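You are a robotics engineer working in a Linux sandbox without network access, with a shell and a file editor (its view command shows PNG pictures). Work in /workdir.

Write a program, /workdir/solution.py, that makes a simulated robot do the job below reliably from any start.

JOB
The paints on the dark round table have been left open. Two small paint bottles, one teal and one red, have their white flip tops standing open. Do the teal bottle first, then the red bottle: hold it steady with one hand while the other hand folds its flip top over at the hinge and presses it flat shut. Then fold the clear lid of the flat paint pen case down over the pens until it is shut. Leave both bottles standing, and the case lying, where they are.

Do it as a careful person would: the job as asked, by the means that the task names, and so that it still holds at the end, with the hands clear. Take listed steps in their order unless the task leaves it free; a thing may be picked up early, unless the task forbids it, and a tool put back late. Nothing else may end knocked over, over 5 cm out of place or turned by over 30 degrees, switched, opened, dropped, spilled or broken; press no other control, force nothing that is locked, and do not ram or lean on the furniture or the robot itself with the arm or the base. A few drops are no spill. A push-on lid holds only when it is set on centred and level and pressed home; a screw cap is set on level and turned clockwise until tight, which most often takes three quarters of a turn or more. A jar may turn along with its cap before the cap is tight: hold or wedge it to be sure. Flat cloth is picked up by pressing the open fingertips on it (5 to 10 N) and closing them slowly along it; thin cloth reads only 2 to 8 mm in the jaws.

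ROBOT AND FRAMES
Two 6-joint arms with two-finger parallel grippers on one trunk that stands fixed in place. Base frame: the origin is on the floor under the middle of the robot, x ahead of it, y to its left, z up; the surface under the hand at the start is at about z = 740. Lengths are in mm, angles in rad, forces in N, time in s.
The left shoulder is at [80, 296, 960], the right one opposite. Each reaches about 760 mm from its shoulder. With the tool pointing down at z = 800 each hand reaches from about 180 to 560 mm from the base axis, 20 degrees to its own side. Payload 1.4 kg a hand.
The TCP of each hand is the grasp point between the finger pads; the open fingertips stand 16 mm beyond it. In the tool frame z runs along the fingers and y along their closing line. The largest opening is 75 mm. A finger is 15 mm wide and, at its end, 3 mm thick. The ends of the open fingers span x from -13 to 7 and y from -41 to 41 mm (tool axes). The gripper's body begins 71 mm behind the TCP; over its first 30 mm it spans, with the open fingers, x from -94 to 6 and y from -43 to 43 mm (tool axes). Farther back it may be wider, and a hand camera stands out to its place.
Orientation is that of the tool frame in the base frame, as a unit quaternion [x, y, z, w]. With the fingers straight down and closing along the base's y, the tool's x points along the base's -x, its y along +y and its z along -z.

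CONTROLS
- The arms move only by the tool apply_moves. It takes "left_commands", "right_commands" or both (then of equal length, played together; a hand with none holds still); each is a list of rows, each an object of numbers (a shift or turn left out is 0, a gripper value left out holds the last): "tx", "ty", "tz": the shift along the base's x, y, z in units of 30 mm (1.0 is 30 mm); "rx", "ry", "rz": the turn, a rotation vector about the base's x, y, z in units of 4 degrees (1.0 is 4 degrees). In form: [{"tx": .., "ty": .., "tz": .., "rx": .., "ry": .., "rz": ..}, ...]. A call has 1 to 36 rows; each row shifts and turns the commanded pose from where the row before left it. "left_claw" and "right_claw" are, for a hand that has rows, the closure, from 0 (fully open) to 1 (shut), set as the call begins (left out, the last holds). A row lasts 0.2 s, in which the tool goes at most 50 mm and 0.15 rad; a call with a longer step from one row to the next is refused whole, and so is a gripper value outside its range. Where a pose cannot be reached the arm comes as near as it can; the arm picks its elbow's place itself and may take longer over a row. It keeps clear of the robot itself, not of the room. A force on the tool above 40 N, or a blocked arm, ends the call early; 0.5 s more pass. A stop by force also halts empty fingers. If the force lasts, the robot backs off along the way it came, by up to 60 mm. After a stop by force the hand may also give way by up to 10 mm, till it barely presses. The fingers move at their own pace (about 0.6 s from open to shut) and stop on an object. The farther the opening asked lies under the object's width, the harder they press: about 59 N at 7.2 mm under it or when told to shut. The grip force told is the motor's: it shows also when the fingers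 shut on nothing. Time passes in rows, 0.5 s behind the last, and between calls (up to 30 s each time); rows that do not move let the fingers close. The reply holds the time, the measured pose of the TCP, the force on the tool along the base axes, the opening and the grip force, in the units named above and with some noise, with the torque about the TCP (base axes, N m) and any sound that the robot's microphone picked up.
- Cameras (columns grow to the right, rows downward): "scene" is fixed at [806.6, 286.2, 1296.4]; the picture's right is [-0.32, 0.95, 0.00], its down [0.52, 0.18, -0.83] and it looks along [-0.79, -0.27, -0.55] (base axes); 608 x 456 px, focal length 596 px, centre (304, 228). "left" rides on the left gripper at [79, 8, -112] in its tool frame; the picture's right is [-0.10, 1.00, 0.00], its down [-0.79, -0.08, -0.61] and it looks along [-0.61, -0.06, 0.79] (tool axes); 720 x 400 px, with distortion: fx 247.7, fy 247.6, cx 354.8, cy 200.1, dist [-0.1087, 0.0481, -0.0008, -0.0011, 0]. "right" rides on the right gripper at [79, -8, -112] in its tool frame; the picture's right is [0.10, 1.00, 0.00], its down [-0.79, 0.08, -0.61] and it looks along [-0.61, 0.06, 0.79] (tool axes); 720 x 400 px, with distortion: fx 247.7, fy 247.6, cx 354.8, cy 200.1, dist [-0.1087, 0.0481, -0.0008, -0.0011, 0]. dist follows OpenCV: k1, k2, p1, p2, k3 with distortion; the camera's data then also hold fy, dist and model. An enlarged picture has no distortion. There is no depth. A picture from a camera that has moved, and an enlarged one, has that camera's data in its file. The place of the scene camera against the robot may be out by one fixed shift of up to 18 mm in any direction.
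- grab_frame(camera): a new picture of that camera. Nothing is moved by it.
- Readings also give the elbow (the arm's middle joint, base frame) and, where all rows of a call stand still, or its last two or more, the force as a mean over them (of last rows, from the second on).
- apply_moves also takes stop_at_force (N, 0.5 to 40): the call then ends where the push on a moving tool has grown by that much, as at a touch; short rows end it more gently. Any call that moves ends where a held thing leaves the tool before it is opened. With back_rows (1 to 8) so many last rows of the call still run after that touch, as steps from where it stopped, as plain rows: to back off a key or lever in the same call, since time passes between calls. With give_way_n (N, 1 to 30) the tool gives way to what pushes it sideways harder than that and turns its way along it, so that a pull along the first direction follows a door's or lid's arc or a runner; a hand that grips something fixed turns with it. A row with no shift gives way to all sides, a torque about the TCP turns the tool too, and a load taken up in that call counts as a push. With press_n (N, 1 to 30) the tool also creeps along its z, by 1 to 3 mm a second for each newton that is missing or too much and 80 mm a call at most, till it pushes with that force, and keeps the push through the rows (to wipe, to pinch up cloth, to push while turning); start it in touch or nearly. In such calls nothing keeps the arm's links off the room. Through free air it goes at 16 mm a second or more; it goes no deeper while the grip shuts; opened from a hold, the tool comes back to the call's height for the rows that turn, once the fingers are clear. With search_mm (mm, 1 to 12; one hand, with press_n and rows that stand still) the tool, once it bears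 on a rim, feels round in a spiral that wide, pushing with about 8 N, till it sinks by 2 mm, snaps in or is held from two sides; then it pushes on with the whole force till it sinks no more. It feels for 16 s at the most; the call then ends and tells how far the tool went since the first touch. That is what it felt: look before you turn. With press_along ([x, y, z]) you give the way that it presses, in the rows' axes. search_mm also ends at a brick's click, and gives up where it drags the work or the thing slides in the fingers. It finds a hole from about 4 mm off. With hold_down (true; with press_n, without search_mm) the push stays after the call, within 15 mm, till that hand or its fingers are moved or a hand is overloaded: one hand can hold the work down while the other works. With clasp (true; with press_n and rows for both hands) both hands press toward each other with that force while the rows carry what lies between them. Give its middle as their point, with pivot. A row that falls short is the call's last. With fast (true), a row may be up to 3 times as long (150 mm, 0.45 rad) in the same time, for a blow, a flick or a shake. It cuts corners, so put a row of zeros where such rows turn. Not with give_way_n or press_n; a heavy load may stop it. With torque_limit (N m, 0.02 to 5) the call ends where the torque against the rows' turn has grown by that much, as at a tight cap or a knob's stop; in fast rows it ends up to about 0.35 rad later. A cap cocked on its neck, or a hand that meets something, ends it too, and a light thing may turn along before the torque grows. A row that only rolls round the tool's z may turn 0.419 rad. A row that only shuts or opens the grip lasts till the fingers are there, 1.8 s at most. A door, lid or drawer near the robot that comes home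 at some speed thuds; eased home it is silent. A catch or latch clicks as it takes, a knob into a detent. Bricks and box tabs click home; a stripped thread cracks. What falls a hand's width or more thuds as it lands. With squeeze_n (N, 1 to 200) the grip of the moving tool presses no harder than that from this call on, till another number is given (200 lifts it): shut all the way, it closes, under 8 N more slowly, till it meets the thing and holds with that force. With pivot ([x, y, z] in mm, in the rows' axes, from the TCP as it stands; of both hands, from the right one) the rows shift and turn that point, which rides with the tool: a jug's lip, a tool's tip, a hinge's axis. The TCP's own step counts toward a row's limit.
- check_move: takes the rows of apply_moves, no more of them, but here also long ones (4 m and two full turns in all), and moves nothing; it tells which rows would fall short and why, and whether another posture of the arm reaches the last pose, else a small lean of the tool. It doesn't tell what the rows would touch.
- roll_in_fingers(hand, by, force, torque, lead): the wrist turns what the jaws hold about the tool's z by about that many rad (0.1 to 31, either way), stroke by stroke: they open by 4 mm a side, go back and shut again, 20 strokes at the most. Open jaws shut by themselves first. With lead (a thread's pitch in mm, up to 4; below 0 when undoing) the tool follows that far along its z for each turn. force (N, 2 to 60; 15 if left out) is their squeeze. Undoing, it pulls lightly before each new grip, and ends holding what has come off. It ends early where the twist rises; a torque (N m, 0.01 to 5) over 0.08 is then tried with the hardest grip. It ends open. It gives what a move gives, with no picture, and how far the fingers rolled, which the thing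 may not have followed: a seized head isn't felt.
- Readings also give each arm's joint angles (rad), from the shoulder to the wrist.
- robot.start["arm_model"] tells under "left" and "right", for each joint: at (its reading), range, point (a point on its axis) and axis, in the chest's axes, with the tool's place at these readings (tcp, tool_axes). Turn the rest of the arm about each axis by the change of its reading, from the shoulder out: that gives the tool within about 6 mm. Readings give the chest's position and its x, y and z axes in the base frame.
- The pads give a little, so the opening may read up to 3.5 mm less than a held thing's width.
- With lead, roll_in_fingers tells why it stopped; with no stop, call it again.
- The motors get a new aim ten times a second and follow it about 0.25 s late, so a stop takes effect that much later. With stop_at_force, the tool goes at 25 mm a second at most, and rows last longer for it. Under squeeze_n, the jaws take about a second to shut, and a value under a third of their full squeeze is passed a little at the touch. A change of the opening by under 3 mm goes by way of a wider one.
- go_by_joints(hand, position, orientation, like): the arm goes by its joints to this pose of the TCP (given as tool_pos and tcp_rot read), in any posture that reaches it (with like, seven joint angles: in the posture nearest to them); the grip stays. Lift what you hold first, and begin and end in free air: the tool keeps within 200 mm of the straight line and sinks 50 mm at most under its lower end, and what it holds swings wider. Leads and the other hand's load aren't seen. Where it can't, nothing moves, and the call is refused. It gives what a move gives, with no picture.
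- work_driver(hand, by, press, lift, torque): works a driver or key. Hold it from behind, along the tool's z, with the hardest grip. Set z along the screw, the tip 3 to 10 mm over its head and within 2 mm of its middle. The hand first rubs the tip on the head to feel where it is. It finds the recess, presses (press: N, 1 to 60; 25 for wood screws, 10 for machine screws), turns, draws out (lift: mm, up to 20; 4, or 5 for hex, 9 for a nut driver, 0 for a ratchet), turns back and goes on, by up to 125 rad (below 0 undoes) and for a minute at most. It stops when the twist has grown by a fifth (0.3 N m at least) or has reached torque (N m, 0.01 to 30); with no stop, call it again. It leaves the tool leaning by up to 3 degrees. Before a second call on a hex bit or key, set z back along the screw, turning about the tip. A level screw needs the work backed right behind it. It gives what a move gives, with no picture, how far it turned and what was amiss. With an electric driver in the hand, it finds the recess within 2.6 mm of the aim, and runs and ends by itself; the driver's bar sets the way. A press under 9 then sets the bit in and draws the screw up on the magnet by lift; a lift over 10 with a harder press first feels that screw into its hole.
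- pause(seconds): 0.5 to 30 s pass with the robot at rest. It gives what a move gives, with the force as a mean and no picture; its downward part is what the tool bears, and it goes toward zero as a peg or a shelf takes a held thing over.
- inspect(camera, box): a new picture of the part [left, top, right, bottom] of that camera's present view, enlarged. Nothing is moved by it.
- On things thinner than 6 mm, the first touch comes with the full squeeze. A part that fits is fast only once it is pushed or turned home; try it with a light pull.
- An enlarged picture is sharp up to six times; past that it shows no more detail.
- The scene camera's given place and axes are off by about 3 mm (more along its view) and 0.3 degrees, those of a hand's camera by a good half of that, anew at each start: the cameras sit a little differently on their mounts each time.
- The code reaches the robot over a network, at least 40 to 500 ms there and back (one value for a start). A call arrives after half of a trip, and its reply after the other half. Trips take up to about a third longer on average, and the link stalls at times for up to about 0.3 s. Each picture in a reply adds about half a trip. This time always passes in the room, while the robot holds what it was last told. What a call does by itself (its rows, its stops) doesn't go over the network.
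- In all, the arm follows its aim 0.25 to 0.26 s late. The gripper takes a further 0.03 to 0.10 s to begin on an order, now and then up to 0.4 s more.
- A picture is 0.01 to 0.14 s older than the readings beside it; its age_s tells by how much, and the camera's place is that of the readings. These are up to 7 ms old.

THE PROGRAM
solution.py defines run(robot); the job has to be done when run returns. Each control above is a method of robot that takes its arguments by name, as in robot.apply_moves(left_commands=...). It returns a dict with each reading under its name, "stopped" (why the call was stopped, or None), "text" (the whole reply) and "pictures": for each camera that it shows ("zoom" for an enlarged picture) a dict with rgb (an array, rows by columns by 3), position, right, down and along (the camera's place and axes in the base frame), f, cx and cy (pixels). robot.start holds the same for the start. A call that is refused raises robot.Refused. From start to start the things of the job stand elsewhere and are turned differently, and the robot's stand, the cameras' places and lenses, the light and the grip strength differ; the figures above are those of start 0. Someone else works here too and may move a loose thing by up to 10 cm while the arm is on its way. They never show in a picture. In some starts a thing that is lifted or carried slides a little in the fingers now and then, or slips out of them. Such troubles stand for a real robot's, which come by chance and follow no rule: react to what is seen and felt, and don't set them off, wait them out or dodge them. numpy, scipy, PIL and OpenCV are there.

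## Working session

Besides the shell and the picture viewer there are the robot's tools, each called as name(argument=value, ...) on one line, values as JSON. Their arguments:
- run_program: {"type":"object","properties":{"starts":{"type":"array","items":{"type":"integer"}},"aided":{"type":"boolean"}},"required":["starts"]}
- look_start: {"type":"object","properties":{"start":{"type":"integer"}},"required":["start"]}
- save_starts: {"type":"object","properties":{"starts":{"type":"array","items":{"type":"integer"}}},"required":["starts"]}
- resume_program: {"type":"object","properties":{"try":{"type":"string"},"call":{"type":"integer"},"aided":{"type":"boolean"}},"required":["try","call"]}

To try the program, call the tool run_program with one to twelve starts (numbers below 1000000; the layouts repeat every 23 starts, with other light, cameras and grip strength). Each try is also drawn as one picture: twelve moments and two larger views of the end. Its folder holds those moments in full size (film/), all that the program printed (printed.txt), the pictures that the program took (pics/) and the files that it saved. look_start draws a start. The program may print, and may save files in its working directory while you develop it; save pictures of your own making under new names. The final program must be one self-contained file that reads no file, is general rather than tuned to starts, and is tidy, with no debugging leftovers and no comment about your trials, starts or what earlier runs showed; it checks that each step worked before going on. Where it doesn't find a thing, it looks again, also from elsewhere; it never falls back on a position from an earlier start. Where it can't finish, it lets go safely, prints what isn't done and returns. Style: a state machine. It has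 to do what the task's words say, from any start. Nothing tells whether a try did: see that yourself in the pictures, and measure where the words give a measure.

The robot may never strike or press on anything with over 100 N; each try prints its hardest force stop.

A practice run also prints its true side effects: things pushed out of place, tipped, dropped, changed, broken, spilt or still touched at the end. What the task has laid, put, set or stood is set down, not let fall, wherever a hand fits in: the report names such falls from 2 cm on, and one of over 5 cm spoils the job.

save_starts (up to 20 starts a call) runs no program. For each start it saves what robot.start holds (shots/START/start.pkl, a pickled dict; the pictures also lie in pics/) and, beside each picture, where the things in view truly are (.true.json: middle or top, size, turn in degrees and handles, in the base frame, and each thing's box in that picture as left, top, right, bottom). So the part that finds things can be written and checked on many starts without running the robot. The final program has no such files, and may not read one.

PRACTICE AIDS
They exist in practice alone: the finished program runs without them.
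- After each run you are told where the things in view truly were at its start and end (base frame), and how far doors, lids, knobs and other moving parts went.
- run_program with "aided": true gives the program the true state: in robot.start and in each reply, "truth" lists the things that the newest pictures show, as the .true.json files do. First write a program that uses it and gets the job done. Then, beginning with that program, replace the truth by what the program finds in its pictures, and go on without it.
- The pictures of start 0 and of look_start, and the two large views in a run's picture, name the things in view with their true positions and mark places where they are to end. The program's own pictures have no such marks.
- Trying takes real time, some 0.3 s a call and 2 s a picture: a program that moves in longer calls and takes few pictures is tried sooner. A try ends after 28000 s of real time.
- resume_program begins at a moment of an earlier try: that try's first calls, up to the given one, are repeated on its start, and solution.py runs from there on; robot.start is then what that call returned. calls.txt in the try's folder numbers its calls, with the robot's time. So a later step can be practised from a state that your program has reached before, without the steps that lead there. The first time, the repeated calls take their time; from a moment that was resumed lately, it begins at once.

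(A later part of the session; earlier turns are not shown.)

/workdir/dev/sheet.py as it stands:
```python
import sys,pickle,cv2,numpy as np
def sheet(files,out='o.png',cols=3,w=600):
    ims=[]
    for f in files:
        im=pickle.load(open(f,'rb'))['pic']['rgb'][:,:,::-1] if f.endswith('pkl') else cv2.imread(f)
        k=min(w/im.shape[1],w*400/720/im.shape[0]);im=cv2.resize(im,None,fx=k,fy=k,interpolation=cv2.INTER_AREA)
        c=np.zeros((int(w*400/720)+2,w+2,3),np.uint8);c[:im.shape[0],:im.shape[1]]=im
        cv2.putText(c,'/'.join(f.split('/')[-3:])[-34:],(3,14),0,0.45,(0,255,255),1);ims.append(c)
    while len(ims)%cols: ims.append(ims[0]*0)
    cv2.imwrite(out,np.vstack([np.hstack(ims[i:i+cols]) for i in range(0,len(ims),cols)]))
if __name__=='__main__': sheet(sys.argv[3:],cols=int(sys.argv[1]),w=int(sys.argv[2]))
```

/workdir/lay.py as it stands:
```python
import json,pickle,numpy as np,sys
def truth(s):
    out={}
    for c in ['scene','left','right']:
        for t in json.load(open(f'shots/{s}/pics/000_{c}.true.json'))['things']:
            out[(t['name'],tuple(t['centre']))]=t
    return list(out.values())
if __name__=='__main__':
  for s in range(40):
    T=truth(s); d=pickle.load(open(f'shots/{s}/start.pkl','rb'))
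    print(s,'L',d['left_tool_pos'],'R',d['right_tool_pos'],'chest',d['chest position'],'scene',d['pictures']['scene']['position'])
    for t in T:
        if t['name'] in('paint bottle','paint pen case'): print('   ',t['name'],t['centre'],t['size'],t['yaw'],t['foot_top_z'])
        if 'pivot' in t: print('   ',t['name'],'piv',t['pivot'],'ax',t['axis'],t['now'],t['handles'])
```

```bash
cd /workdir; cat dev/dbg.py dev/load.py dev/ms.py; cat build.sh; cat runs/010_start20/printed.txt | cut -c1-220 | head -150
```

```text
# ---- debugging tail (never in the final file)
import pickle as _pk, time as _tm
_LOG=[];_S={'n':0,'rig':None,'t0':_tm.time()}
def _yaw(b): return math.degrees(math.atan2(b.rot[1,0],b.rot[0,0]))
def _desc(b): return f'{b.name} c{b.centre.round(1)} lean{np.degrees(b.rot[:2,2]).round(1)} yaw {_yaw(b):.1f} lid {math.degrees(b.lid):.1f}'
def _ang(R): return f'{"UP" if R[2,0]>0 else "DN"} f{math.degrees(math.atan2(R[1,0],R[0,0])):.0f} tilt{math.degrees(math.acos(min(1,-R[2,2]))):.0f}'
_pi=Picture.__init__
def _pinit(self,data,bodies=()):
    _pi(self,data,bodies);self.data=data
Picture.__init__=_pinit
def _save(kind,picture,guess,out):
    _S['n']+=1;d=dict(picture.data);d['rgb']=cv2.imencode('.png',np.asarray(d['rgb']))[1]
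    t=lambda b:(b.name,b.foot,b.rot,b.lid)
    _pk.dump(dict(kind=kind,data=d,bodies=[tuple(b) for b in picture.bodies],guess=t(guess),out=t(out[0]),q=out[1],cam=_S.get('cam'),state=_S.get('state')),open(f'm{_S["n"]:03d}.pkl','wb'))
    print(f'    m{_S["n"]:03d} {kind} {_S.get("cam")} q{out[1]:.2f} e{out[2]:.0f} {_desc(out[0])} moved {np.linalg.norm(out[0].centre-guess.centre):.1f}')
def _wrapfit(name):
    f=globals()[name]
    def g(picture,guess):
        depth=_S.get('depth',0);_S['depth']=depth+1
        out=f(picture,guess);_S['depth']=depth
        if not depth: _save(name,picture,guess,out)
        return out
    globals()[name]=g
for _n in('measure','track','read_lid'): _wrapfit(_n)
_z=Rig.zoom
def _zoom(self,camera,*a):
    _S['cam']=camera;return _z(self,camera,*a)
Rig.zoom=_zoom
_p=Rig.play
def _play(self,side,poses,*a,**k):
    try: return _p(self,side,poses,*a,**k)
    finally:
        r=self.reading;c=self.command[side];p=self.pose(side)
        _LOG.append(dict(side=side,t=r['time'],cmd=tuple(c),pose=tuple(p),q=r[side+'_joint angles'],F=r[side+'_wrist_force'],state=_S.get('state'),k=dict(k),via=[tuple(x) for x in poses[-3:]]));_pk.dump(dict(log=_LOG,start={k:v for k,v in self.robot.start.items() if k!='pictures'}),open('log.pkl','wb'))
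        known=('tool_pos','tcp_rot','wrist_force','torque','finger_gap','gripper_force','joint angles','elbow','chest','time','mean force','joints allow','truth')
        e=[l[:200] for l in r['text'].split('\n') if l and not any(w in l.split(':')[0] for w in known)]
        print(f'      {side[0]} t{r["time"]} at {p.pos.round(1)} lag {(p.pos-c.pos).round(1)} {np.degrees(np.linalg.norm(turn_between(c.rot,p.rot))):.1f}deg F{r[side+"_wrist_force"]} gap {self.gap(side)}',e or '')
Rig.play=_play
def _wrapstate(name):
    f=getattr(Job,name)
    def g(self):
        _S['state']=name
        print(f'{name.upper()} {self.todo[:1]} real {_tm.time()-_S["t0"]:.0f}s', f'TROUBLE {self.trouble}' if name=='recover' else '')
        try: return f(self)
        finally:
            if name=='reach' and self.hold: print(f'  hold {self.hold.side} {_ang(self.hold.way.rot[0])} h{self.hold.way.pos[-1,2]-TABLE:.0f} cost {self.hold.cost:.0f}')
            if name=='aim' and self.push: print(f'  push {self.push.side} {_ang(self.push.way.rot[0])} cost {self.push.cost:.0f}')
            if name in('survey',):
                for b in self.things.values(): print('  world',_desc(b))
    setattr(Job,name,g)
for _n in('survey','reach','grip','aim','fold','check','release','recover'): _wrapstate(_n)
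_run=run
def run(robot):
    _run(robot);print('real time %.0f'%(_tm.time()-_S['t0']))
import glob,pickle,time,sys,os,json
sys.path.insert(0,'/workdir');sys.path.insert(0,'/workdir/dev')
for _f in sorted(glob.glob('/workdir/src/*.py')): exec(compile(open(_f).read(),_f,'exec'))
from sheet import sheet
from lay import truth
def draw(data,things):
    pic=Picture(data);im=np.array(data['rgb']).copy()
    for b in things:
      for part,local,normal in outline(pic,b,b.PARTS):
        for u in pic.project(b.place(part,local)): cv2.circle(im,(int(u[0]*8),int(u[1]*8)),8,(0,255,0) if part not in b.BASE else (255,255,0),-1,cv2.LINE_AA,3)
    return im[:,:,::-1]
def yaw(b): return math.degrees(math.atan2(b.rot[1,0],b.rot[0,0]))
def desc(b): return f'{b.name} c{b.centre.round(1)} lean{np.degrees(b.rot[:2,2]).round(1)} yaw {yaw(b):.1f} lid {math.degrees(b.lid):.1f}'
def true_things(T):
    B=[];out={}
    for t in T:
        if t['name']=='paint bottle flip top' and t['pivot'][0]<600:
            a=math.atan2(t['axis'][0],-t['axis'][1]);B.append((np.array(t['pivot'])+13.4*heading(a)-98*UP,turn(a*UP),math.radians(t['now'])))
        if t['name']=='paint pen case': out['case']=Case('case',[*t['centre'][:2],740],turn(math.radians(t['yaw']-90)*UP))
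    B.sort(key=lambda b:-b[0][0])
    for n,b in zip(('teal','red'),B): out[n]=Bottle(n,*b)
    return out
def loadm(f):
    d=pickle.load(open(f,'rb'));d['data']['rgb']=cv2.imdecode(d['data']['rgb'],1)
    mk=lambda t:(Case if t[0]=='case' else Bottle)(*t)
    d['guess'],d['out']=mk(d['guess']),mk(d['out']);d['pic']=Picture(d['data'],[Body(*b) for b in d['bodies']]);return d
def drawm(d,things):
    pic=d['pic'];im=np.array(d['data']['rgb']).copy()
    for b in things:
      for part,local,normal in outline(pic,b,b.PARTS):
        for u in pic.project(b.place(part,local)): cv2.circle(im,(int(u[0]*8),int(u[1]*8)),10,(0,255,0) if part not in b.BASE else (255,0,255),-1,cv2.LINE_AA,3)
    return im[:,:,::-1].copy()
# python dev/ms.py cols w [-r] files : sheet of saved measurements (-r recomputes)
exec(open('/workdir/dev/load.py').read())
A=sys.argv[3:];re_=A[0]=='-r';A=A[re_:];L=[]
for i,f in enumerate(A):
    d=loadm(f);b,q=globals()[d['kind'].replace('track_lid','read_lid')](d['pic'],d['guess'])[:2] if re_ else (d['out'],d['q'])
    im=drawm(d,[b]);cv2.putText(im,f'{d["kind"]} {d["cam"]} {b.name} q{q:.2f} lid{math.degrees(b.lid):.0f}',(5,im.shape[0]-10),0,0.8,(0,255,255),2)
    p='/tmp/ms/'+f.split('/')[-2]+'_'+f.split('/')[-1][:-4]+'.png';os.makedirs('/tmp/ms',exist_ok=True);cv2.imwrite(p,im);L.append(p)
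    if re_: print(f,f'{d["q"]:.2f}->{q:.2f}',desc(b))
sheet(L,cols=int(sys.argv[1]),w=int(sys.argv[2]))
#!/bin/bash
# ./build.sh [dbg [extra.py]] : concatenates src/*.py into solution.py
cd /workdir
python - "$@" <<'P'
import glob,sys
s='\n\n\n'.join(open(f).read().strip('\n') for f in sorted(glob.glob('src/*.py')))+'\n'
if len(sys.argv)>1:
    for f in ['dev/dbg.py']+sys.argv[2:]: s+='\n\n'+open(f).read()
open('solution.py','w').write(s);compile(s,'solution.py','exec');print(len(s.split('\n')),'lines')
P
SURVEY ['teal'] real 0s 
      l t5.9 at [270.9 150.3 989.7] lag [ 0.9  0.3 -0.3] 0.5deg F[1.5, 0.1, -0.7] gap 0.0 
      r t8.3 at [ 268.9 -148.3  989.7] lag [-1.1  1.7 -0.3] 0.6deg F[3.4, 3.6, 3.0] gap 0.0 
    m001 measure left q0.93 e75 teal c[410.  186.  848.4] lean[-3.3  0.6] yaw -79.8 lid 109.8 moved 21.4
    m002 measure left q0.90 e73 red c[366.1 -79.  848.9] lean[-3.   0.8] yaw -17.5 lid 109.8 moved 22.5
    m003 measure left q0.95 e86 case c[316.3  98.9 760.8] lean[-3.4  1.1] yaw 98.0 lid 120.4 moved 6.6
  world teal c[401.8 188.1 837. ] lean[-0.  0.] yaw -79.7 lid 109.8
  world red c[357.9 -76.9 837. ] lean[-0.  0.] yaw -17.5 lid 109.8
  world case c[303.3 102.2 755. ] lean[-0.  0.] yaw 98.0 lid 120.4
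REACH ['teal'] real 33s 
      l t17.5 at [ 251.8  329.4 1000.4] lag [ 1.8 -0.6  0.4] 0.6deg F[1.9, -0.7, 1.1] gap 0.0 
      r t24.3 at [426.8 109.4 915.7] lag [-0.  -1.7  2.4] 0.6deg F[-7.5, -5.2, -0.8] gap 63.8 
    m004 measure right q0.75 e59 teal c[409.  207.1 831.9] lean[-2.8 -0.4] yaw -78.1 lid 109.5 moved 20.9
  hold right DN f-72 tilt60 h60 cost 27
REACH ['teal'] real 71s 
  hold right DN f-72 tilt60 h60 cost 17
GRIP ['teal'] real 72s 
      r t27.9 at [429.8 130.2 911.7] lag [-0.5 -1.1  5.2] 0.2deg F[-7.1, -3.7, -0.1] gap 63.8 
      r t30.9 at [424.4 168.2 820.3] lag [ 1.2 -0.2  7.7] 0.3deg F[0.2, -1.8, 0.8] gap 63.8 
      r t31.9 at [424.  169.3 819.6] lag [2.5 1.9 9.4] 0.8deg F[1.2, 0.5, 1.5] gap 63.8 
    m005 track right q0.67 e38 teal c[405.  208.5 837. ] lean[-2.6  0.4] yaw -77.1 lid 112.9 moved 6.6
      r t34.5 at [406.2 203.1 796.9] lag [ 1.1 -0.4  6.3] 0.8deg F[-5.3, -5.3, 1.9] gap 63.8 
      r t35.5 at [408.3 206.7 800.5] lag [1.8 1.  6.7] 1.0deg F[-5.9, -7.2, 2.2] gap 63.8 
    m006 track right q0.61 e21 teal c[402.6 211.5 837. ] lean[-2.  -3.1] yaw -79.8 lid 107.1 moved 3.9
      r t37.6 at [404.9 209.1 793.5] lag [ 1.9 -0.6  0.3] 0.6deg F[2.1, 1.5, 0.3] gap 63.8 
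      r t38.8 at [404.7 209.5 794.2] lag [ 1.7 -1.7 -5.5] 0.6deg F[-2.7, -3.2, -0.6] gap 63.8 
      r t39.9 at [404.7 210.1 796.4] lag [ 1.6 -2.2 -9.1] 0.7deg F[5.4, 4.6, -3.2] gap 63.8 
      r t42.3 at [405.5 211.3 798.4] lag [ 1.6  0.1 -2.6] 0.3deg F[-0.3, -0.6, 0.4] gap 34.1 
    m007 track right q0.46 e-6 teal c[403.4 212.1 838.6] lean[-1.9 -2.8] yaw -78.5 lid 108.6 moved 1.9
AIM ['teal'] real 116s 
      l t48.3 at [395.3 272.5 897.3] lag [-0.3  0.8  1.4] 0.7deg F[-1.5, -0.9, 1.9] gap 0.0 
    m008 measure left q0.89 e34 teal c[400.7 200.2 834.7] lean[-2.  -1.9] yaw -77.4 lid 108.4 moved 14.6
  push left UP f-115 tilt33 cost 40
AIM ['teal'] real 137s 
      l t53.7 at [401.8 261.6 897.5] lag [0.2 0.1 2.6] 0.7deg F[-2.8, -0.7, 0.4] gap 0.0 
    m009 measure left q0.90 e34 teal c[399.3 197.1 834.9] lean[-1.3 -1.5] yaw -79.9 lid 109.6 moved 2.5
  push left UP f-45 tilt42 cost 101
AIM ['teal'] real 155s 
  push left UP f-45 tilt42 cost 101
RECOVER ['teal'] real 156s TROUBLE the hands found no way to the teal bottle's flip top
      l t61.6 at [ 249.8  329.7 1001. ] lag [-0.2 -0.3  1. ] 0.7deg F[2.1, 0.8, 2.2] gap 0.0 
      r t63.6 at [405.2 211.4 798.7] lag [ 1.3  0.2 -2.3] 0.3deg F[0.6, -0.2, -0.3] gap 63.7 
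      r t67.8 at [428.5 129.7 901. ] lag [ -1.4   0.1 -12.3] 1.5deg F[-1.4, -0.1, -1.8] gap 63.7 
      r t68.8 at [428.1 130.2 915. ] lag [-0.4  0.5 -6.8] 0.5deg F[3.6, 3.0, -0.8] gap 63.7 
      r t75.4 at [ 253.5 -328.6 1001.7] lag [3.5 1.4 1.7] 0.6deg F[2.3, -0.4, 1.0] gap 0.0 
SURVEY ['teal'] real 210s 
      l t78.5 at [329.4 292.2 961.6] lag [-0.6  2.2  1.6] 0.8deg F[-0.3, 0.3, 0.2] gap 0.0 
      r t81.7 at [ 329.9 -291.9  964.2] lag [-0.1 -1.9  4.2] 0.6deg F[-1.1, -0.7, 2.4] gap 0.0 
    m010 measure left q0.71 e62 teal c[407.7 200.8 841.6] lean[-2.6 -1.4] yaw -79.4 lid 109.8 moved 12.1
    m011 measure left q0.62 e36 red c[364.3 -61.8 834.6] lean[-2.7 -0.7] yaw -18.9 lid 109.7 moved 16.6
    m012 measure left q0.87 e75 case c[312.9 114.2 751.9] lean[-3.2  0.1] yaw 98.2 lid 112.1 moved 15.7
  world teal c[401.7 199.4 837. ] lean[-0. -0.] yaw -79.4 lid 109.8
  world red c[358.  -63.3 837. ] lean[-0. -0.] yaw -18.8 lid 109.7
  world case c[302.6 111.7 755. ] lean[-0.  0.] yaw 98.2 lid 112.1
REACH ['teal'] real 237s 
      l t89.7 at [250.2 328.5 996.8] lag [ 0.2 -1.5 -3.2] 0.9deg F[0.4, -1.1, -1.5] gap 0.0 
      r t95.1 at [427.1 120.7 917.7] lag [ 0.4 -1.7  4.4] 0.5deg F[-7.3, -3.0, -0.9] gap 63.9 
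    m013 measure right q0.78 e62 teal c[408.8 206.7 832.7] lean[-2.9 -0.5] yaw -78.6 lid 108.7 moved 11.1
  hold right DN f-72 tilt60 h60 cost 26
REACH ['teal'] real 266s 
  hold right DN f-72 tilt60 h60 cost 16
GRIP ['teal'] real 268s 
      r t98.6 at [429.9 130.4 910.4] lag [ 0.4 -0.4  5.3] 0.6deg F[6.9, 3.3, 0.5] gap 63.9 
      r t101.4 at [423.5 167.9 821.5] lag [1.5 0.6 8.3] 0.8deg F[2.3, 1.5, 0.1] gap 63.9 
      r t102.4 at [423.9 168.3 820.1] lag [2.9 2.  9.8] 1.1deg F[-0.5, -1.2, 2.9] gap 63.9 
    m014 track right q0.67 e37 teal c[404.4 208.6 836.2] lean[-2.2 -0.8] yaw -77.4 lid 113.1 moved 5.9
      r t105.0 at [404.1 203.5 794.2] lag [ 0.2 -0.8  4.8] 0.2deg F[-6.8, -7.0, 2.4] gap 63.9 
      r t106.0 at [408.6 208.1 802.2] lag [2.  1.1 7.8] 1.1deg F[-4.7, -6.2, 1.2] gap 63.9 
    m015 track right q0.63 e26 teal c[402.5 211.2 838.2] lean[-2.5 -1.7] yaw -79.8 lid 110.7 moved 3.8
      r t107.8 at [407.6 209.5 800.9] lag [4.6 1.2 7.5] 0.7deg F[1.7, 0.9, 0.7] gap 63.9 
      r t108.9 at [402.7 208.1 795.2] lag [ 2.3 -0.1  1.5] 0.3deg F[2.9, 1.0, 0.0] gap 63.9 
      r t110.1 at [404.3 209.9 799.8] lag [1.6 0.3 0.1] 0.3deg F[0.2, -0.3, -1.3] gap 63.9 
      r t114.6 at [404.5 209.9 799.9] lag [1.  0.2 0.1] 0.2deg F[-2.6, -3.4, 0.6] gap 32.1 
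    m016 track right q0.45 e-5 teal c[402.2 210.9 838.9] lean[-2.4 -1.7] yaw -79.5 lid 109.0 moved 0.8
AIM ['teal'] real 314s 
      l t120.2 at [394.7 269.8 896.9] lag [ 1.5 -0.1  3.2] 0.9deg F[0.0, 0.5, 1.7] gap 0.0 
    m017 measure left q0.83 e52 teal c[399.8 201.1 834.2] lean[-2.3 -2. ] yaw -75.4 lid 109.7 moved 11.9
  push left DN f-154 tilt50 cost 47
AIM ['teal'] real 329s 
      l t127.6 at [400.5 262.8 897.2] lag [0.2 0.5 2.3] 0.8deg F[-6.1, -1.6, 0.3] gap 0.0 
    m018 measure left q0.90 e34 teal c[398.2 197.7 835.3] lean[-1.4 -1.5] yaw -80.4 lid 109.7 moved 2.3
  push left UP f-45 tilt42 cost 98
AIM ['teal'] real 345s 
  push left UP f-45 tilt42 cost 98
RECOVER ['teal'] real 345s TROUBLE the hands found no way to the teal bottle's flip top
      l t135.5 at [ 250.4  329.  1000.9] lag [ 0.4 -1.   0.9] 0.8deg F[2.1, 0.2, 2.1] gap 0.0 
      r t137.5 at [404.4 210.4 800. ] lag [0.9 0.7 0.2] 0.2deg F[-0.7, 0.4, -0.3] gap 64.1 
      r t141.7 at [428.6 129.5 900.8] lag [ -0.8   0.5 -12.5] 1.5deg F[-2.5, -0.6, -2.7] gap 64.1 
      r t142.7 at [428.5 130.3 912.5] lag [-0.1  0.8 -6. ] 0.5deg F[-2.1, -1.4, -2.0] gap 64.1 
      r t149.4 at [ 253.8 -327.7 1000.4] lag [3.8 2.3 0.4] 0.5deg F[4.2, -0.8, 4.0] gap 0.0 
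SURVEY ['teal'] real 385s 
      l t155.4 at [230.   70.3 953.3] lag [0.  0.3 3.3] 0.5deg F[0.9, 0.0, 1.6] gap 0.0 
  world teal c[396.7 196.1 837. ] lean[-0. -0.] yaw -80.5 lid 109.7
  world red c[358.  -63.3 837. ] lean[-0. -0.] yaw -18.8 lid 109.7
  world case c[302.6 111.7 755. ] lean[-0.  0.] yaw 98.2 lid 112.1
RECOVER ['teal'] real 395s TROUBLE one arm is in the other's way
      l t161.7 at [250.6 330.  998.9] lag [ 0.6 -0.  -1.1] 0.6deg F[1.9, -0.7, -0.8] gap 0.0 
SURVEY ['teal'] real 404s 
      l t166.7 at [428.5 231.6 962.2] lag [-1.5  1.6  2.2] 1.0deg F[-3.8, 1.8, -0.9] gap 0.0 
      r t171.7 at [ 430.  -230.8  960.5] lag [ 0.  -0.8  0.5] 0.7deg F[-5.8, -1.6, -1.9] gap 0.0 
    m019 measure left q0.86 e57 teal c[410.2 196.8 839.2] lean[-2.9 -0.4] yaw -79.1 lid 109.5 moved 13.7
    m020 measure left q0.83 e48 case c[315.3 109.9 750.6] lean[-2.9 -0.1] yaw 97.8 lid 119.3 moved 13.6
    m021 measure right q0.95 e90 red c[356.9 -79.5 827.6] lean[-0.5  2.8] yaw -14.2 lid 109.5 moved 18.8
  world teal c[404.  196.3 837. ] lean[-0. -0.] yaw -79.1 lid 109.5
  world red c[355.7 -73.2 837. ] lean[-0.  0.] yaw -14.2 lid 109.5
  world case c[304.8 109.  755. ] lean[-0. -0.] yaw 97.8 lid 119.3
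REACH ['teal'] real 427s 
      l t180.8 at [ 250.7  327.8 1001.1] lag [ 0.7 -2.2  1.1] 0.8deg F[1.7, -0.6, 1.9] gap 0.0 
      r t185.1 at [430.4 118.8 916.3] lag [ 1.4 -0.6  3. ] 0.9deg F[-4.4, -2.7, 0.3] gap 64.3 
    m022 measure right q0.76 e60 teal c[407.6 207.5 832.5] lean[-2.9 -0.5] yaw -78.9 lid 109.3 moved 12.6
  hold right DN f-72 tilt60 h60 cost 27
REACH ['teal'] real 452s 
  hold right DN f-72 tilt60 h60 cost 19
GRIP ['teal'] real 453s 
      r t188.4 at [430.3 132.7 911.5] lag [3.  2.2 5.2] 0.8deg F[7.4, 3.5, 2.1] gap 64.3 
      r t191.2 at [419.7 166.  819.1] lag [1.4 0.5 6. ] 0.4deg F[-5.3, -4.3, 1.4] gap 64.3 
    m023 track right q0.67 e36 teal c[402.9 208.6 836.5] lean[-3.3 -0.7] yaw -80.2 lid 113.5 moved 6.3
      r t193.8 at [405.2 205.9 798.3] lag [0.7 0.3 4.6] 0.3deg F[-4.4, -5.1, 2.1] gap 64.3 
    m024 track right q0.62 e25 teal c[401.3 212.3 837.7] lean[-2.1 -2.5] yaw -79.6 lid 107.3 moved 4.2
      r t195.8 at [406.4 211.7 802. ] lag [3.5 0.9 5.9] 0.5deg F[-7.8, -7.6, 2.5] gap 64.3 
      r t196.8 at [405.  211.5 799. ] lag [5.  1.4 4.3] 0.5deg F[2.4, 1.3, 1.0] gap 64.3 
      r t197.9 at [401.8 209.5 794.7] lag [ 3.2 -0.2 -1.7] 0.6deg F[4.6, 1.7, 0.2] gap 64.3 
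      r t200.2 at [400.8 210.4 795.1] lag [ 0.6  0.8 -0.5] 0.2deg F[3.0, 0.9, 1.1] gap 34.5 
    m025 track right q0.39 e-10 teal c[399.2 211.  838.5] lean[-2.1 -2.2] yaw -79.8 lid 108.5 moved 2.6
RECOVER ['teal'] real 495s TROUBLE the teal bottle's flip top is no longer where it was seen
      r t203.0 at [401.3 210.2 795.3] lag [ 1.1  0.6 -0.3] 0.2deg F[0.7, -0.5, 0.6] gap 63.8 
      r t207.2 at [427.6 130.9 901.8] lag [ -0.7   1.  -11.5] 1.3deg F[6.1, 4.3, -1.5] gap 63.8 
      r t208.2 at [427.1 131.4 913. ] lag [-0.5  0.5 -7.7] 0.7deg F[-0.6, -0.6, -0.9] gap 63.8 
      r t214.8 at [ 253.6 -328.2 1000.5] lag [3.6 1.8 0.5] 0.4deg F[3.0, -0.3, 1.0] gap 0.1 
SURVEY ['teal'] real 528s 
      r t218.6 at [ 268.4 -150.8  989.1] lag [-1.6 -0.8 -0.9] 0.8deg F[-1.1, -2.2, -1.8] gap 0.1 
      l t222.4 at [267.8 150.3 990.8] lag [-2.2  0.3  0.8] 0.7deg F[-0.7, 1.5, -0.5] gap 0.0 
    m026 measure left q0.94 e76 teal c[405.6 185.8 848.6] lean[-3.4  0.7] yaw -81.1 lid 109.8 moved 24.1
    m027 measure left q0.90 e73 red c[366.2 -78.9 849.1] lean[-3.1  0.7] yaw -17.7 lid 109.9 moved 17.0
    m028 measure left q0.95 e87 case c[316.3  99.  761.3] lean[-3.2  0.5] yaw 98.0 lid 119.7 moved 16.5
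  world teal c[397.4 187.4 837. ] lean[-0.  0.] yaw -81.1 lid 109.8
  world red c[357.9 -77.3 837. ] lean[-0.  0.] yaw -17.6 lid 109.9
  world case c[303.3 101.5 755. ] lean[-0.  0.] yaw 98.0 lid 119.7
REACH ['teal'] real 550s 
      l t231.1 at [ 252.5  330.2 1001. ] lag [2.5 0.2 1. ] 0.5deg F[2.4, -0.7, 1.9] gap 0.0 
      r t238.7 at [431.3 112.6 916.5] lag [ 1.  -0.9  3.2] 0.3deg F[-7.0, -3.5, -0.4] gap 63.9 
    m029 measure right q0.89 e76 teal c[402.1 206.1 831.1] lean[-3.1 -0.9] yaw -79.8 lid 109.9 moved 20.1
  hold right DN f-66 tilt60 h60 cost 29
REACH ['teal'] real 580s 
  hold right DN f-72 tilt60 h60 cost 24
GRIP ['teal'] real 582s 
      r t242.8 at [423.1 129.9 900.1] lag [ 1.2  1.1 -4.1] 0.5deg F[10.6, 6.4, 0.4] gap 63.9 
      r t245.6 at [414.6 165.1 826. ] lag [ 0.  -0.3  5.1] 0.3deg F[-4.1, -3.6, 1.8] gap 63.9 
      r t246.6 at [415.2 165.9 815.3] lag [-0.6 -0.8  3.7] 0.3deg F[-5.1, -4.5, 1.7] gap 63.9 
    m030 track right q0.59 e27 teal c[399.8 209.3 836.1] lean[-2.9 -1.1] yaw -80.4 lid 110.5 moved 6.3
```

```bash
cd /workdir; ls -la --time-style=full-iso runs/010_start*/printed.txt runs/010_start*/calls.txt; ls -la --time-style=full-iso runs/010_start*/m000.pkl; grep -v "^ *play\|^ *reach" runs/010_start12/printed.txt | cut -c1-200 | head -120
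```

```text
-rw-r--r-- 1 agent agent  2086 1970-01-01 00:00:00.000000000 +0000 runs/010_start0/calls.txt
-rw-r--r-- 1 agent agent 10436 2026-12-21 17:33:12.444924801 +0000 runs/010_start0/printed.txt
-rw-r--r-- 1 agent agent  2710 1970-01-01 00:00:00.000000000 +0000 runs/010_start12/calls.txt
-rw-r--r-- 1 agent agent 13671 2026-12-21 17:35:56.068917453 +0000 runs/010_start12/printed.txt
-rw-r--r-- 1 agent agent  2304 1970-01-01 00:00:00.000000000 +0000 runs/010_start20/calls.txt
-rw-r--r-- 1 agent agent 13254 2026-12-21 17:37:04.772914367 +0000 runs/010_start20/printed.txt
SURVEY ['teal'] real 0s 
      l t2.4 at [270.7 149.9 990.9] lag [ 0.7 -0.1  0.9] 0.6deg F[2.3, 0.2, 1.4] gap 0.0 
      r t4.9 at [ 269.1 -148.3  988.6] lag [-0.9  1.7 -1.4] 0.7deg F[3.5, 3.6, 3.1] gap 0.0 
    m001 measure left q0.21 e50 teal c[419.7 154.9 830.2] lean[ 1.8 -0.3] yaw 5.4 lid 110.0 moved 6.9
    m002 measure left q0.15 e-21 red c[403.  -83.5 841.8] lean[-0.7  0.2] yaw -72.5 lid 110.1 moved 13.9
    m003 measure left q0.10 e-46 red c[ 690.3 -226.   819.1] lean[-3.4  4.2] yaw -23.7 lid 109.7 moved 53.5
    m004 measure left q0.37 e-14 red c[276.3  83.5 833.7] lean[-1.8  3.7] yaw -113.7 lid 112.6 moved 16.6
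    m005 measure left q0.91 e81 case c[304.6  63.5 751.6] lean[0.8 0.2] yaw 99.8 lid 120.6 moved 6.7
    m006 measure right q0.95 e89 teal c[424.3 175.1 873.5] lean[-6.5 -2.6] yaw -1.9 lid 109.8 moved 75.1
    m007 measure right q0.85 e63 red c[377.1 -17.8 859.8] lean[-6.1 -2.6] yaw 16.9 lid 110.3 moved 39.5
  world case c[308.   64.4 755. ] lean[0. 0.] yaw 99.8 lid 120.6
  world teal c[410.  169.1 837. ] lean[-0. -0.] yaw -1.8 lid 109.8
  world red c[362.1 -24.  837. ] lean[-0. -0.] yaw 16.9 lid 110.3
REACH ['teal'] real 38s 
      r t15.9 at [ 251.1 -330.6 1000.5] lag [ 1.1 -0.6  0.5] 0.2deg F[3.2, 1.3, 1.9] gap 0.0 
      l t20.8 at [423.1 235.8 908.6] lag [-1.   0.4 -0.1] 1.1deg F[-4.1, -1.1, -0.5] gap 64.5 
    m008 measure left q0.87 e60 teal c[418.4 148.7 837.4] lean[ 2.9 -0.1] yaw -1.7 lid 109.5 moved 22.1
    m009 measure left q0.70 e40 case c[300.7  56.8 761.7] lean[0.5 1.2] yaw 100.5 lid 148.4 moved 12.5
  hold left UP f-102 tilt46 h62 cost 10
REACH ['teal'] real 68s 
  hold left UP f-96 tilt50 h63 cost 2
GRIP ['teal'] real 69s 
      l t24.6 at [431.2 221.9 912.5] lag [ 0.3  2.2 -3.3] 0.9deg F[-1.0, 1.6, -0.8] gap 64.5 
      l t27.1 at [424.6 185.5 837.6] lag [2.8 1.7 2.2] 1.2deg F[0.0, 0.0, 2.1] gap 64.5 
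      l t28.0 at [421.6 185.3 831.7] lag [2.3 1.1 1.7] 0.9deg F[2.1, 1.2, 1.7] gap 64.5 
    m010 track left q0.85 e57 teal c[421.  147.8 835.7] lean[ 3.2 -0.1] yaw -2.3 lid 109.7 moved 3.2
      l t30.1 at [418.8 151.  802.6] lag [1.6 1.3 2.6] 1.0deg F[0.2, 1.4, 2.3] gap 64.5 
    m011 track left q0.77 e46 teal c[421.9 147.2 835. ] lean[ 3.1 -0.1] yaw -2.2 lid 109.7 moved 1.2
      l t32.7 at [418.3 150.6 802.8] lag [0.3 0.2 1.5] 0.7deg F[-3.2, 0.4, 0.7] gap 34.5 
    m012 track left q0.77 e47 teal c[419.9 147.7 835.1] lean[ 2.8 -0.1] yaw -3.1 lid 110.0 moved 2.0
AIM ['teal'] real 97s 
      r t40.3 at [371.3 115.1 896.1] lag [ 2.  -4.3  1. ] 0.6deg F[-2.3, -3.4, -1.2] gap 0.0 
    m013 measure right q0.44 e-1 teal c[408.3 204.4 833.5] lean[-3.7 -1.9] yaw 82.6 lid 110.5 moved 57.6
  push right UP f-22 tilt38 cost 24
AIM ['teal'] real 122s 
  push right UP f-22 tilt38 cost 24
RECOVER ['teal'] real 122s TROUBLE the hands found no way to the teal bottle's flip top
      r t48.2 at [ 252.1 -330.1 1001.5] lag [ 2.1 -0.1  1.5] 0.8deg F[1.9, 0.6, 0.8] gap 0.0 
      l t50.1 at [418.5 150.7 802.8] lag [0.5 0.3 1.5] 0.6deg F[-1.9, -0.7, 0.6] gap 64.1 
      l t54.0 at [429.2 218.  911.5] lag [ 1.1 -2.9 -4.2] 1.3deg F[0.0, -0.1, -2.2] gap 64.1 
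      l t59.7 at [ 253.   329.  1000.8] lag [ 3.  -1.   0.8] 0.6deg F[1.9, 1.1, 1.8] gap 0.1 
SURVEY ['teal'] real 176s 
      r t62.8 at [ 329.3 -290.4  964.3] lag [-0.7 -0.4  4.3] 0.5deg F[0.9, -1.8, 1.6] gap 0.0 
      l t65.9 at [330.  291.6 962.8] lag [0.  1.6 2.8] 0.7deg F[0.7, 0.0, 2.0] gap 0.1 
    m014 measure left q0.92 e74 teal c[414.7 146.2 831.3] lean[1.8 0. ] yaw -2.9 lid 109.2 moved 57.3
    m015 measure left q0.07 e-62 red c[404.6 -16.  838. ] lean[-0.1 -0.7] yaw -113.1 lid 109.8 moved 43.3
    m016 measure left q0.26 e-33 red c[305.1 139.7 836.6] lean[0.7 0.6] yaw -109.5 lid 110.3 moved 1.2
    m017 measure left q0.19 e-48 red c[418.8 -28.6 833.4] lean[1.1 1.5] yaw -108.0 lid 110.4 moved 6.4
    m018 measure left q0.14 e-54 red c[184.7  76.4 836.4] lean[-0.1  0.4] yaw -118.0 lid 109.4 moved 15.7
    m019 measure left q0.87 e70 case c[300.6  53.9 754. ] lean[1.8 1.2] yaw 99.5 lid 124.9 moved 6.4
    m020 measure right q0.86 e77 red c[376.9 -49.7 842.1] lean[-6.8  1.7] yaw 18.5 lid 109.6 moved 30.0
  world case c[307.2  56.  755. ] lean[0. 0.] yaw 99.5 lid 124.9
  world teal c[418.8 147.5 837. ] lean[0. 0.] yaw -2.9 lid 109.2
  world red c[362.5 -46.2 837. ] lean[-0.  0.] yaw 18.3 lid 109.6
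REACH ['teal'] real 212s 
      r t75.2 at [ 250.9 -328.6  996.1] lag [ 0.9  1.4 -3.9] 0.9deg F[0.4, 0.1, -1.4] gap 0.0 
      l t81.9 at [438.2 208.7 902.4] lag [-0.1  1.1  0.6] 0.9deg F[-5.2, -1.1, 0.6] gap 64.3 
    m021 measure left q0.84 e59 teal c[417.4 148.6 838.3] lean[ 3.  -0.2] yaw -2.6 lid 109.7 moved 2.2
    m022 measure left q0.69 e35 case c[301.2  56.4 758.4] lean[ 3.6 -0.6] yaw 99.4 lid 117.6 moved 6.9
  hold left UP f-108 tilt42 h60 cost 10
REACH ['teal'] real 244s 
  hold left UP f-108 tilt42 h60 cost 0
GRIP ['teal'] real 245s 
      l t86.7 at [430.1 182.2 837.2] lag [2.6 3.2 3.5] 0.9deg F[1.6, 0.5, 0.2] gap 64.3 
      l t87.6 at [426.4 179.1 832. ] lag [1.5 2.1 1.1] 0.7deg F[-1.7, 1.0, 1.2] gap 64.3 
    m023 track left q0.80 e54 teal c[419.7 146.9 837.1] lean[ 3.2 -0.2] yaw -2.9 lid 109.8 moved 3.1
      l t89.7 at [422.2 149.2 803.1] lag [5.1 1.5 4.1] 1.2deg F[2.9, 0.5, -0.3] gap 64.3 
      l t90.6 at [415.9 149.6 798.1] lag [2.5 1.2 2. ] 0.9deg F[1.3, 1.3, 0.4] gap 64.3 
    m024 track left q0.95 e60 teal c[420.8 146.7 836.4] lean[ 3.2 -0.1] yaw -2.7 lid 109.8 moved 1.3
      l t91.9 at [418.4 149.8 799. ] lag [1.2 1.4 1.6] 1.0deg F[-3.7, -0.5, 0.7] gap 64.3 
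      l t94.2 at [420.1 148.6 800.7] lag [ 2.3 -0.5  2.5] 0.5deg F[-3.6, -0.3, 1.3] gap 34.6 
    m025 track left q0.95 e62 teal c[422.1 147.7 836.5] lean[ 3.2 -0.2] yaw -2.6 lid 109.7 moved 1.7
AIM ['teal'] real 277s 
      r t101.8 at [358.9 124.8 902.7] lag [-1.2  0.9  9.2] 1.1deg F[-0.2, -0.7, 1.8] gap 0.0 
    m026 measure right q0.64 e58 teal c[402.2 172.9 873.8] lean[-3.6 -5.6] yaw -1.7 lid 106.1 moved 48.0
  push right UP f-39 tilt49 cost 26
AIM ['teal'] real 299s 
  push right UP f-39 tilt49 cost 43
FOLD ['teal'] real 299s 
      r t104.5 at [351.1 156.8 915.7] lag [-1.5 -3.1 -1. ] 0.5deg F[-1.1, -4.4, 2.1] gap 0.0 
      r t105.6 at [351.5 160.6 922.3] lag [-1.4 -3.3 -4.6] 0.6deg F[1.3, 0.8, -1.6] gap 0.0 
      r t106.5 at [350.8 161.2 922.9] lag [-2.1 -2.9 -7.6] 1.0deg F[0.4, -1.1, -1.7] gap 0.0 
      r t108.2 at [353.  166.2 907.7] lag [-2.2 -0.2  1.2] 0.4deg F[-1.6, -4.5, 1.3] gap 0.0 
      r t109.3 at [354.1 166.1 905.8] lag [-1.2  2.4  8.1] 0.6deg F[0.2, 0.3, 2.4] gap 0.0 
      r t110.8 at [368.3 159.4 893.3] lag [-2.6 -1.2  1.5] 0.2deg F[-2.9, -3.9, 1.4] gap 0.0 
      r t112.3 at [382.3 162.4 903.2] lag [-1.9 -1.4  4.1] 0.6deg F[-2.2, -3.6, 0.0] gap 0.0 
      r t113.6 at [392.1 163.2 893.9] lag [-2.8 -1.3  4.1] 0.3deg F[-2.4, -4.4, 2.2] gap 0.0 
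      r t114.9 at [393.9 163.2 887.4] lag [-1.5 -1.2  3.6] 0.5deg F[-3.2, -3.4, 0.6] gap 0.0 ['heard: click']
      r t116.2 at [394.6 165.5 886. ] lag [-0.4  1.2  8.2] 0.8deg F[-1.0, 0.5, 1.8] gap 0.0 
      r t117.7 at [393.7 163.5 905.3] lag [ -0.9  -2.  -10.7] 1.1deg F[-1.7, -3.7, -2.5] gap 0.0 
      r t119.6 at [360.2 127.5 899.2] lag [ 1.3  2.7 -3.5] 0.3deg F[2.1, 3.0, -0.8] gap 0.0 
CHECK ['teal'] real 340s 
    m027 read_lid right q0.92 e65 teal c[402.  172.  874.9] lean[-3.9 -5.8] yaw -3.0 lid -0.6 moved 1.5
RELEASE ['teal'] real 342s 
      r t127.6 at [ 253.  -330.6 1000.4] lag [ 3.  -0.6  0.4] 0.9deg F[3.0, 1.5, 0.8] gap 0.0 
      l t129.5 at [420.8 149.5 800.6] lag [3.  0.4 2.4] 0.3deg F[-0.7, -0.3, 1.0] gap 64.5 
      l t133.0 at [441.1 205.9 896.1] lag [ 0.5 -2.4 -5.7] 1.1deg F[-0.5, -0.4, -2.0] gap 64.5 
    m028 measure left q0.73 e41 teal c[419.3 147.9 838.5] lean[ 2.5 -0.5] yaw -3.1 lid 0.1 moved 29.1
      l t134.5 at [441.4 205.2 906.5] lag [ 0.3 -0.7 -5.6] 0.7deg F[-0.1, -0.5, -3.0] gap 64.5 
      l t140.4 at [ 251.8  328.7 1001.7] lag [ 1.8 -1.3  1.7] 0.8deg F[2.4, -0.1, 1.4] gap 0.0 
REACH ['red'] real 380s 
      r t148.2 at [ 374.4 -110.2  902.5] lag [-1.2 -2.2  0.7] 0.7deg F[-2.8, -1.0, -0.2] gap 64.1 
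    m029 measure right q0.95 e71 red c[365.3 -35.2 835.6] lean[-7.3  0.7] yaw 17.5 lid 109.8 moved 11.4
    m030 measure right q0.62 e46 case c[310.6  66.8 743.9] lean[-7.   1.5] yaw 99.5 lid 121.3 moved 15.9
  hold right UP f102 tilt42 h60 cost 20
REACH ['red'] real 395s 
  hold right UP f102 tilt42 h60 cost 10
GRIP ['red'] real 397s 
      r t152.1 at [372.  -94.3 899.9] lag [ 0.7 -0.3 -1.7] 0.5deg F[4.3, -1.6, -2.8] gap 64.1 
      r t154.4 at [374.  -67.8 841.1] lag [ 2.1 -0.5  6.1] 1.0deg F[-0.4, -1.1, 2.1] gap 64.1 
      r t155.3 at [372.8 -67.8 833.7] lag [ 2.4 -0.7  6.5] 0.9deg F[0.8, 0.0, 2.1] gap 64.1 
    m031 track right q0.93 e65 red c[357.7 -31.1 840.4] lean[-7.5 -0.1] yaw 17.2 lid 110.0 moved 9.8
      r t157.4 at [363.2 -33.4 801.1] lag [ 2.4 -0.1  3.7] 0.8deg F[1.6, -1.6, 1.6] gap 64.1 
    m032 track right q0.91 e58 red c[352.6 -29.2 843.3] lean[-7.4 -1.2] yaw 16.9 lid 109.8 moved 6.1
      r t158.9 at [357.1 -33.1 799. ] lag [ 1.5 -1.9 -3.9] 0.6deg F[3.3, 0.1, -1.0] gap 64.1 
      r t160.0 at [355.6 -33.2 803.5] lag [-1.  -3.7 -7.1] 0.8deg F[-2.0, -1.3, -0.7] gap 64.1 
      r t160.9 at [357.3 -31.3 806.4] lag [-1.8 -3.7 -7.4] 0.9deg F[-0.1, -0.7, -2.4] gap 64.1 
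      r t163.2 at [357.8 -30.6 806.4] lag [-0.4 -1.2 -3.7] 0.4deg F[-0.7, -0.5, -1.0] gap 33.9 
    m033 track right q0.95 e59 red c[353.4 -28.9 845. ] lean[-7.6 -1.9] yaw 16.6 lid 109.7 moved 1.8
AIM ['red'] real 421s ls: cannot access 'runs/010_start*/m000.pkl': No such file or directory
```

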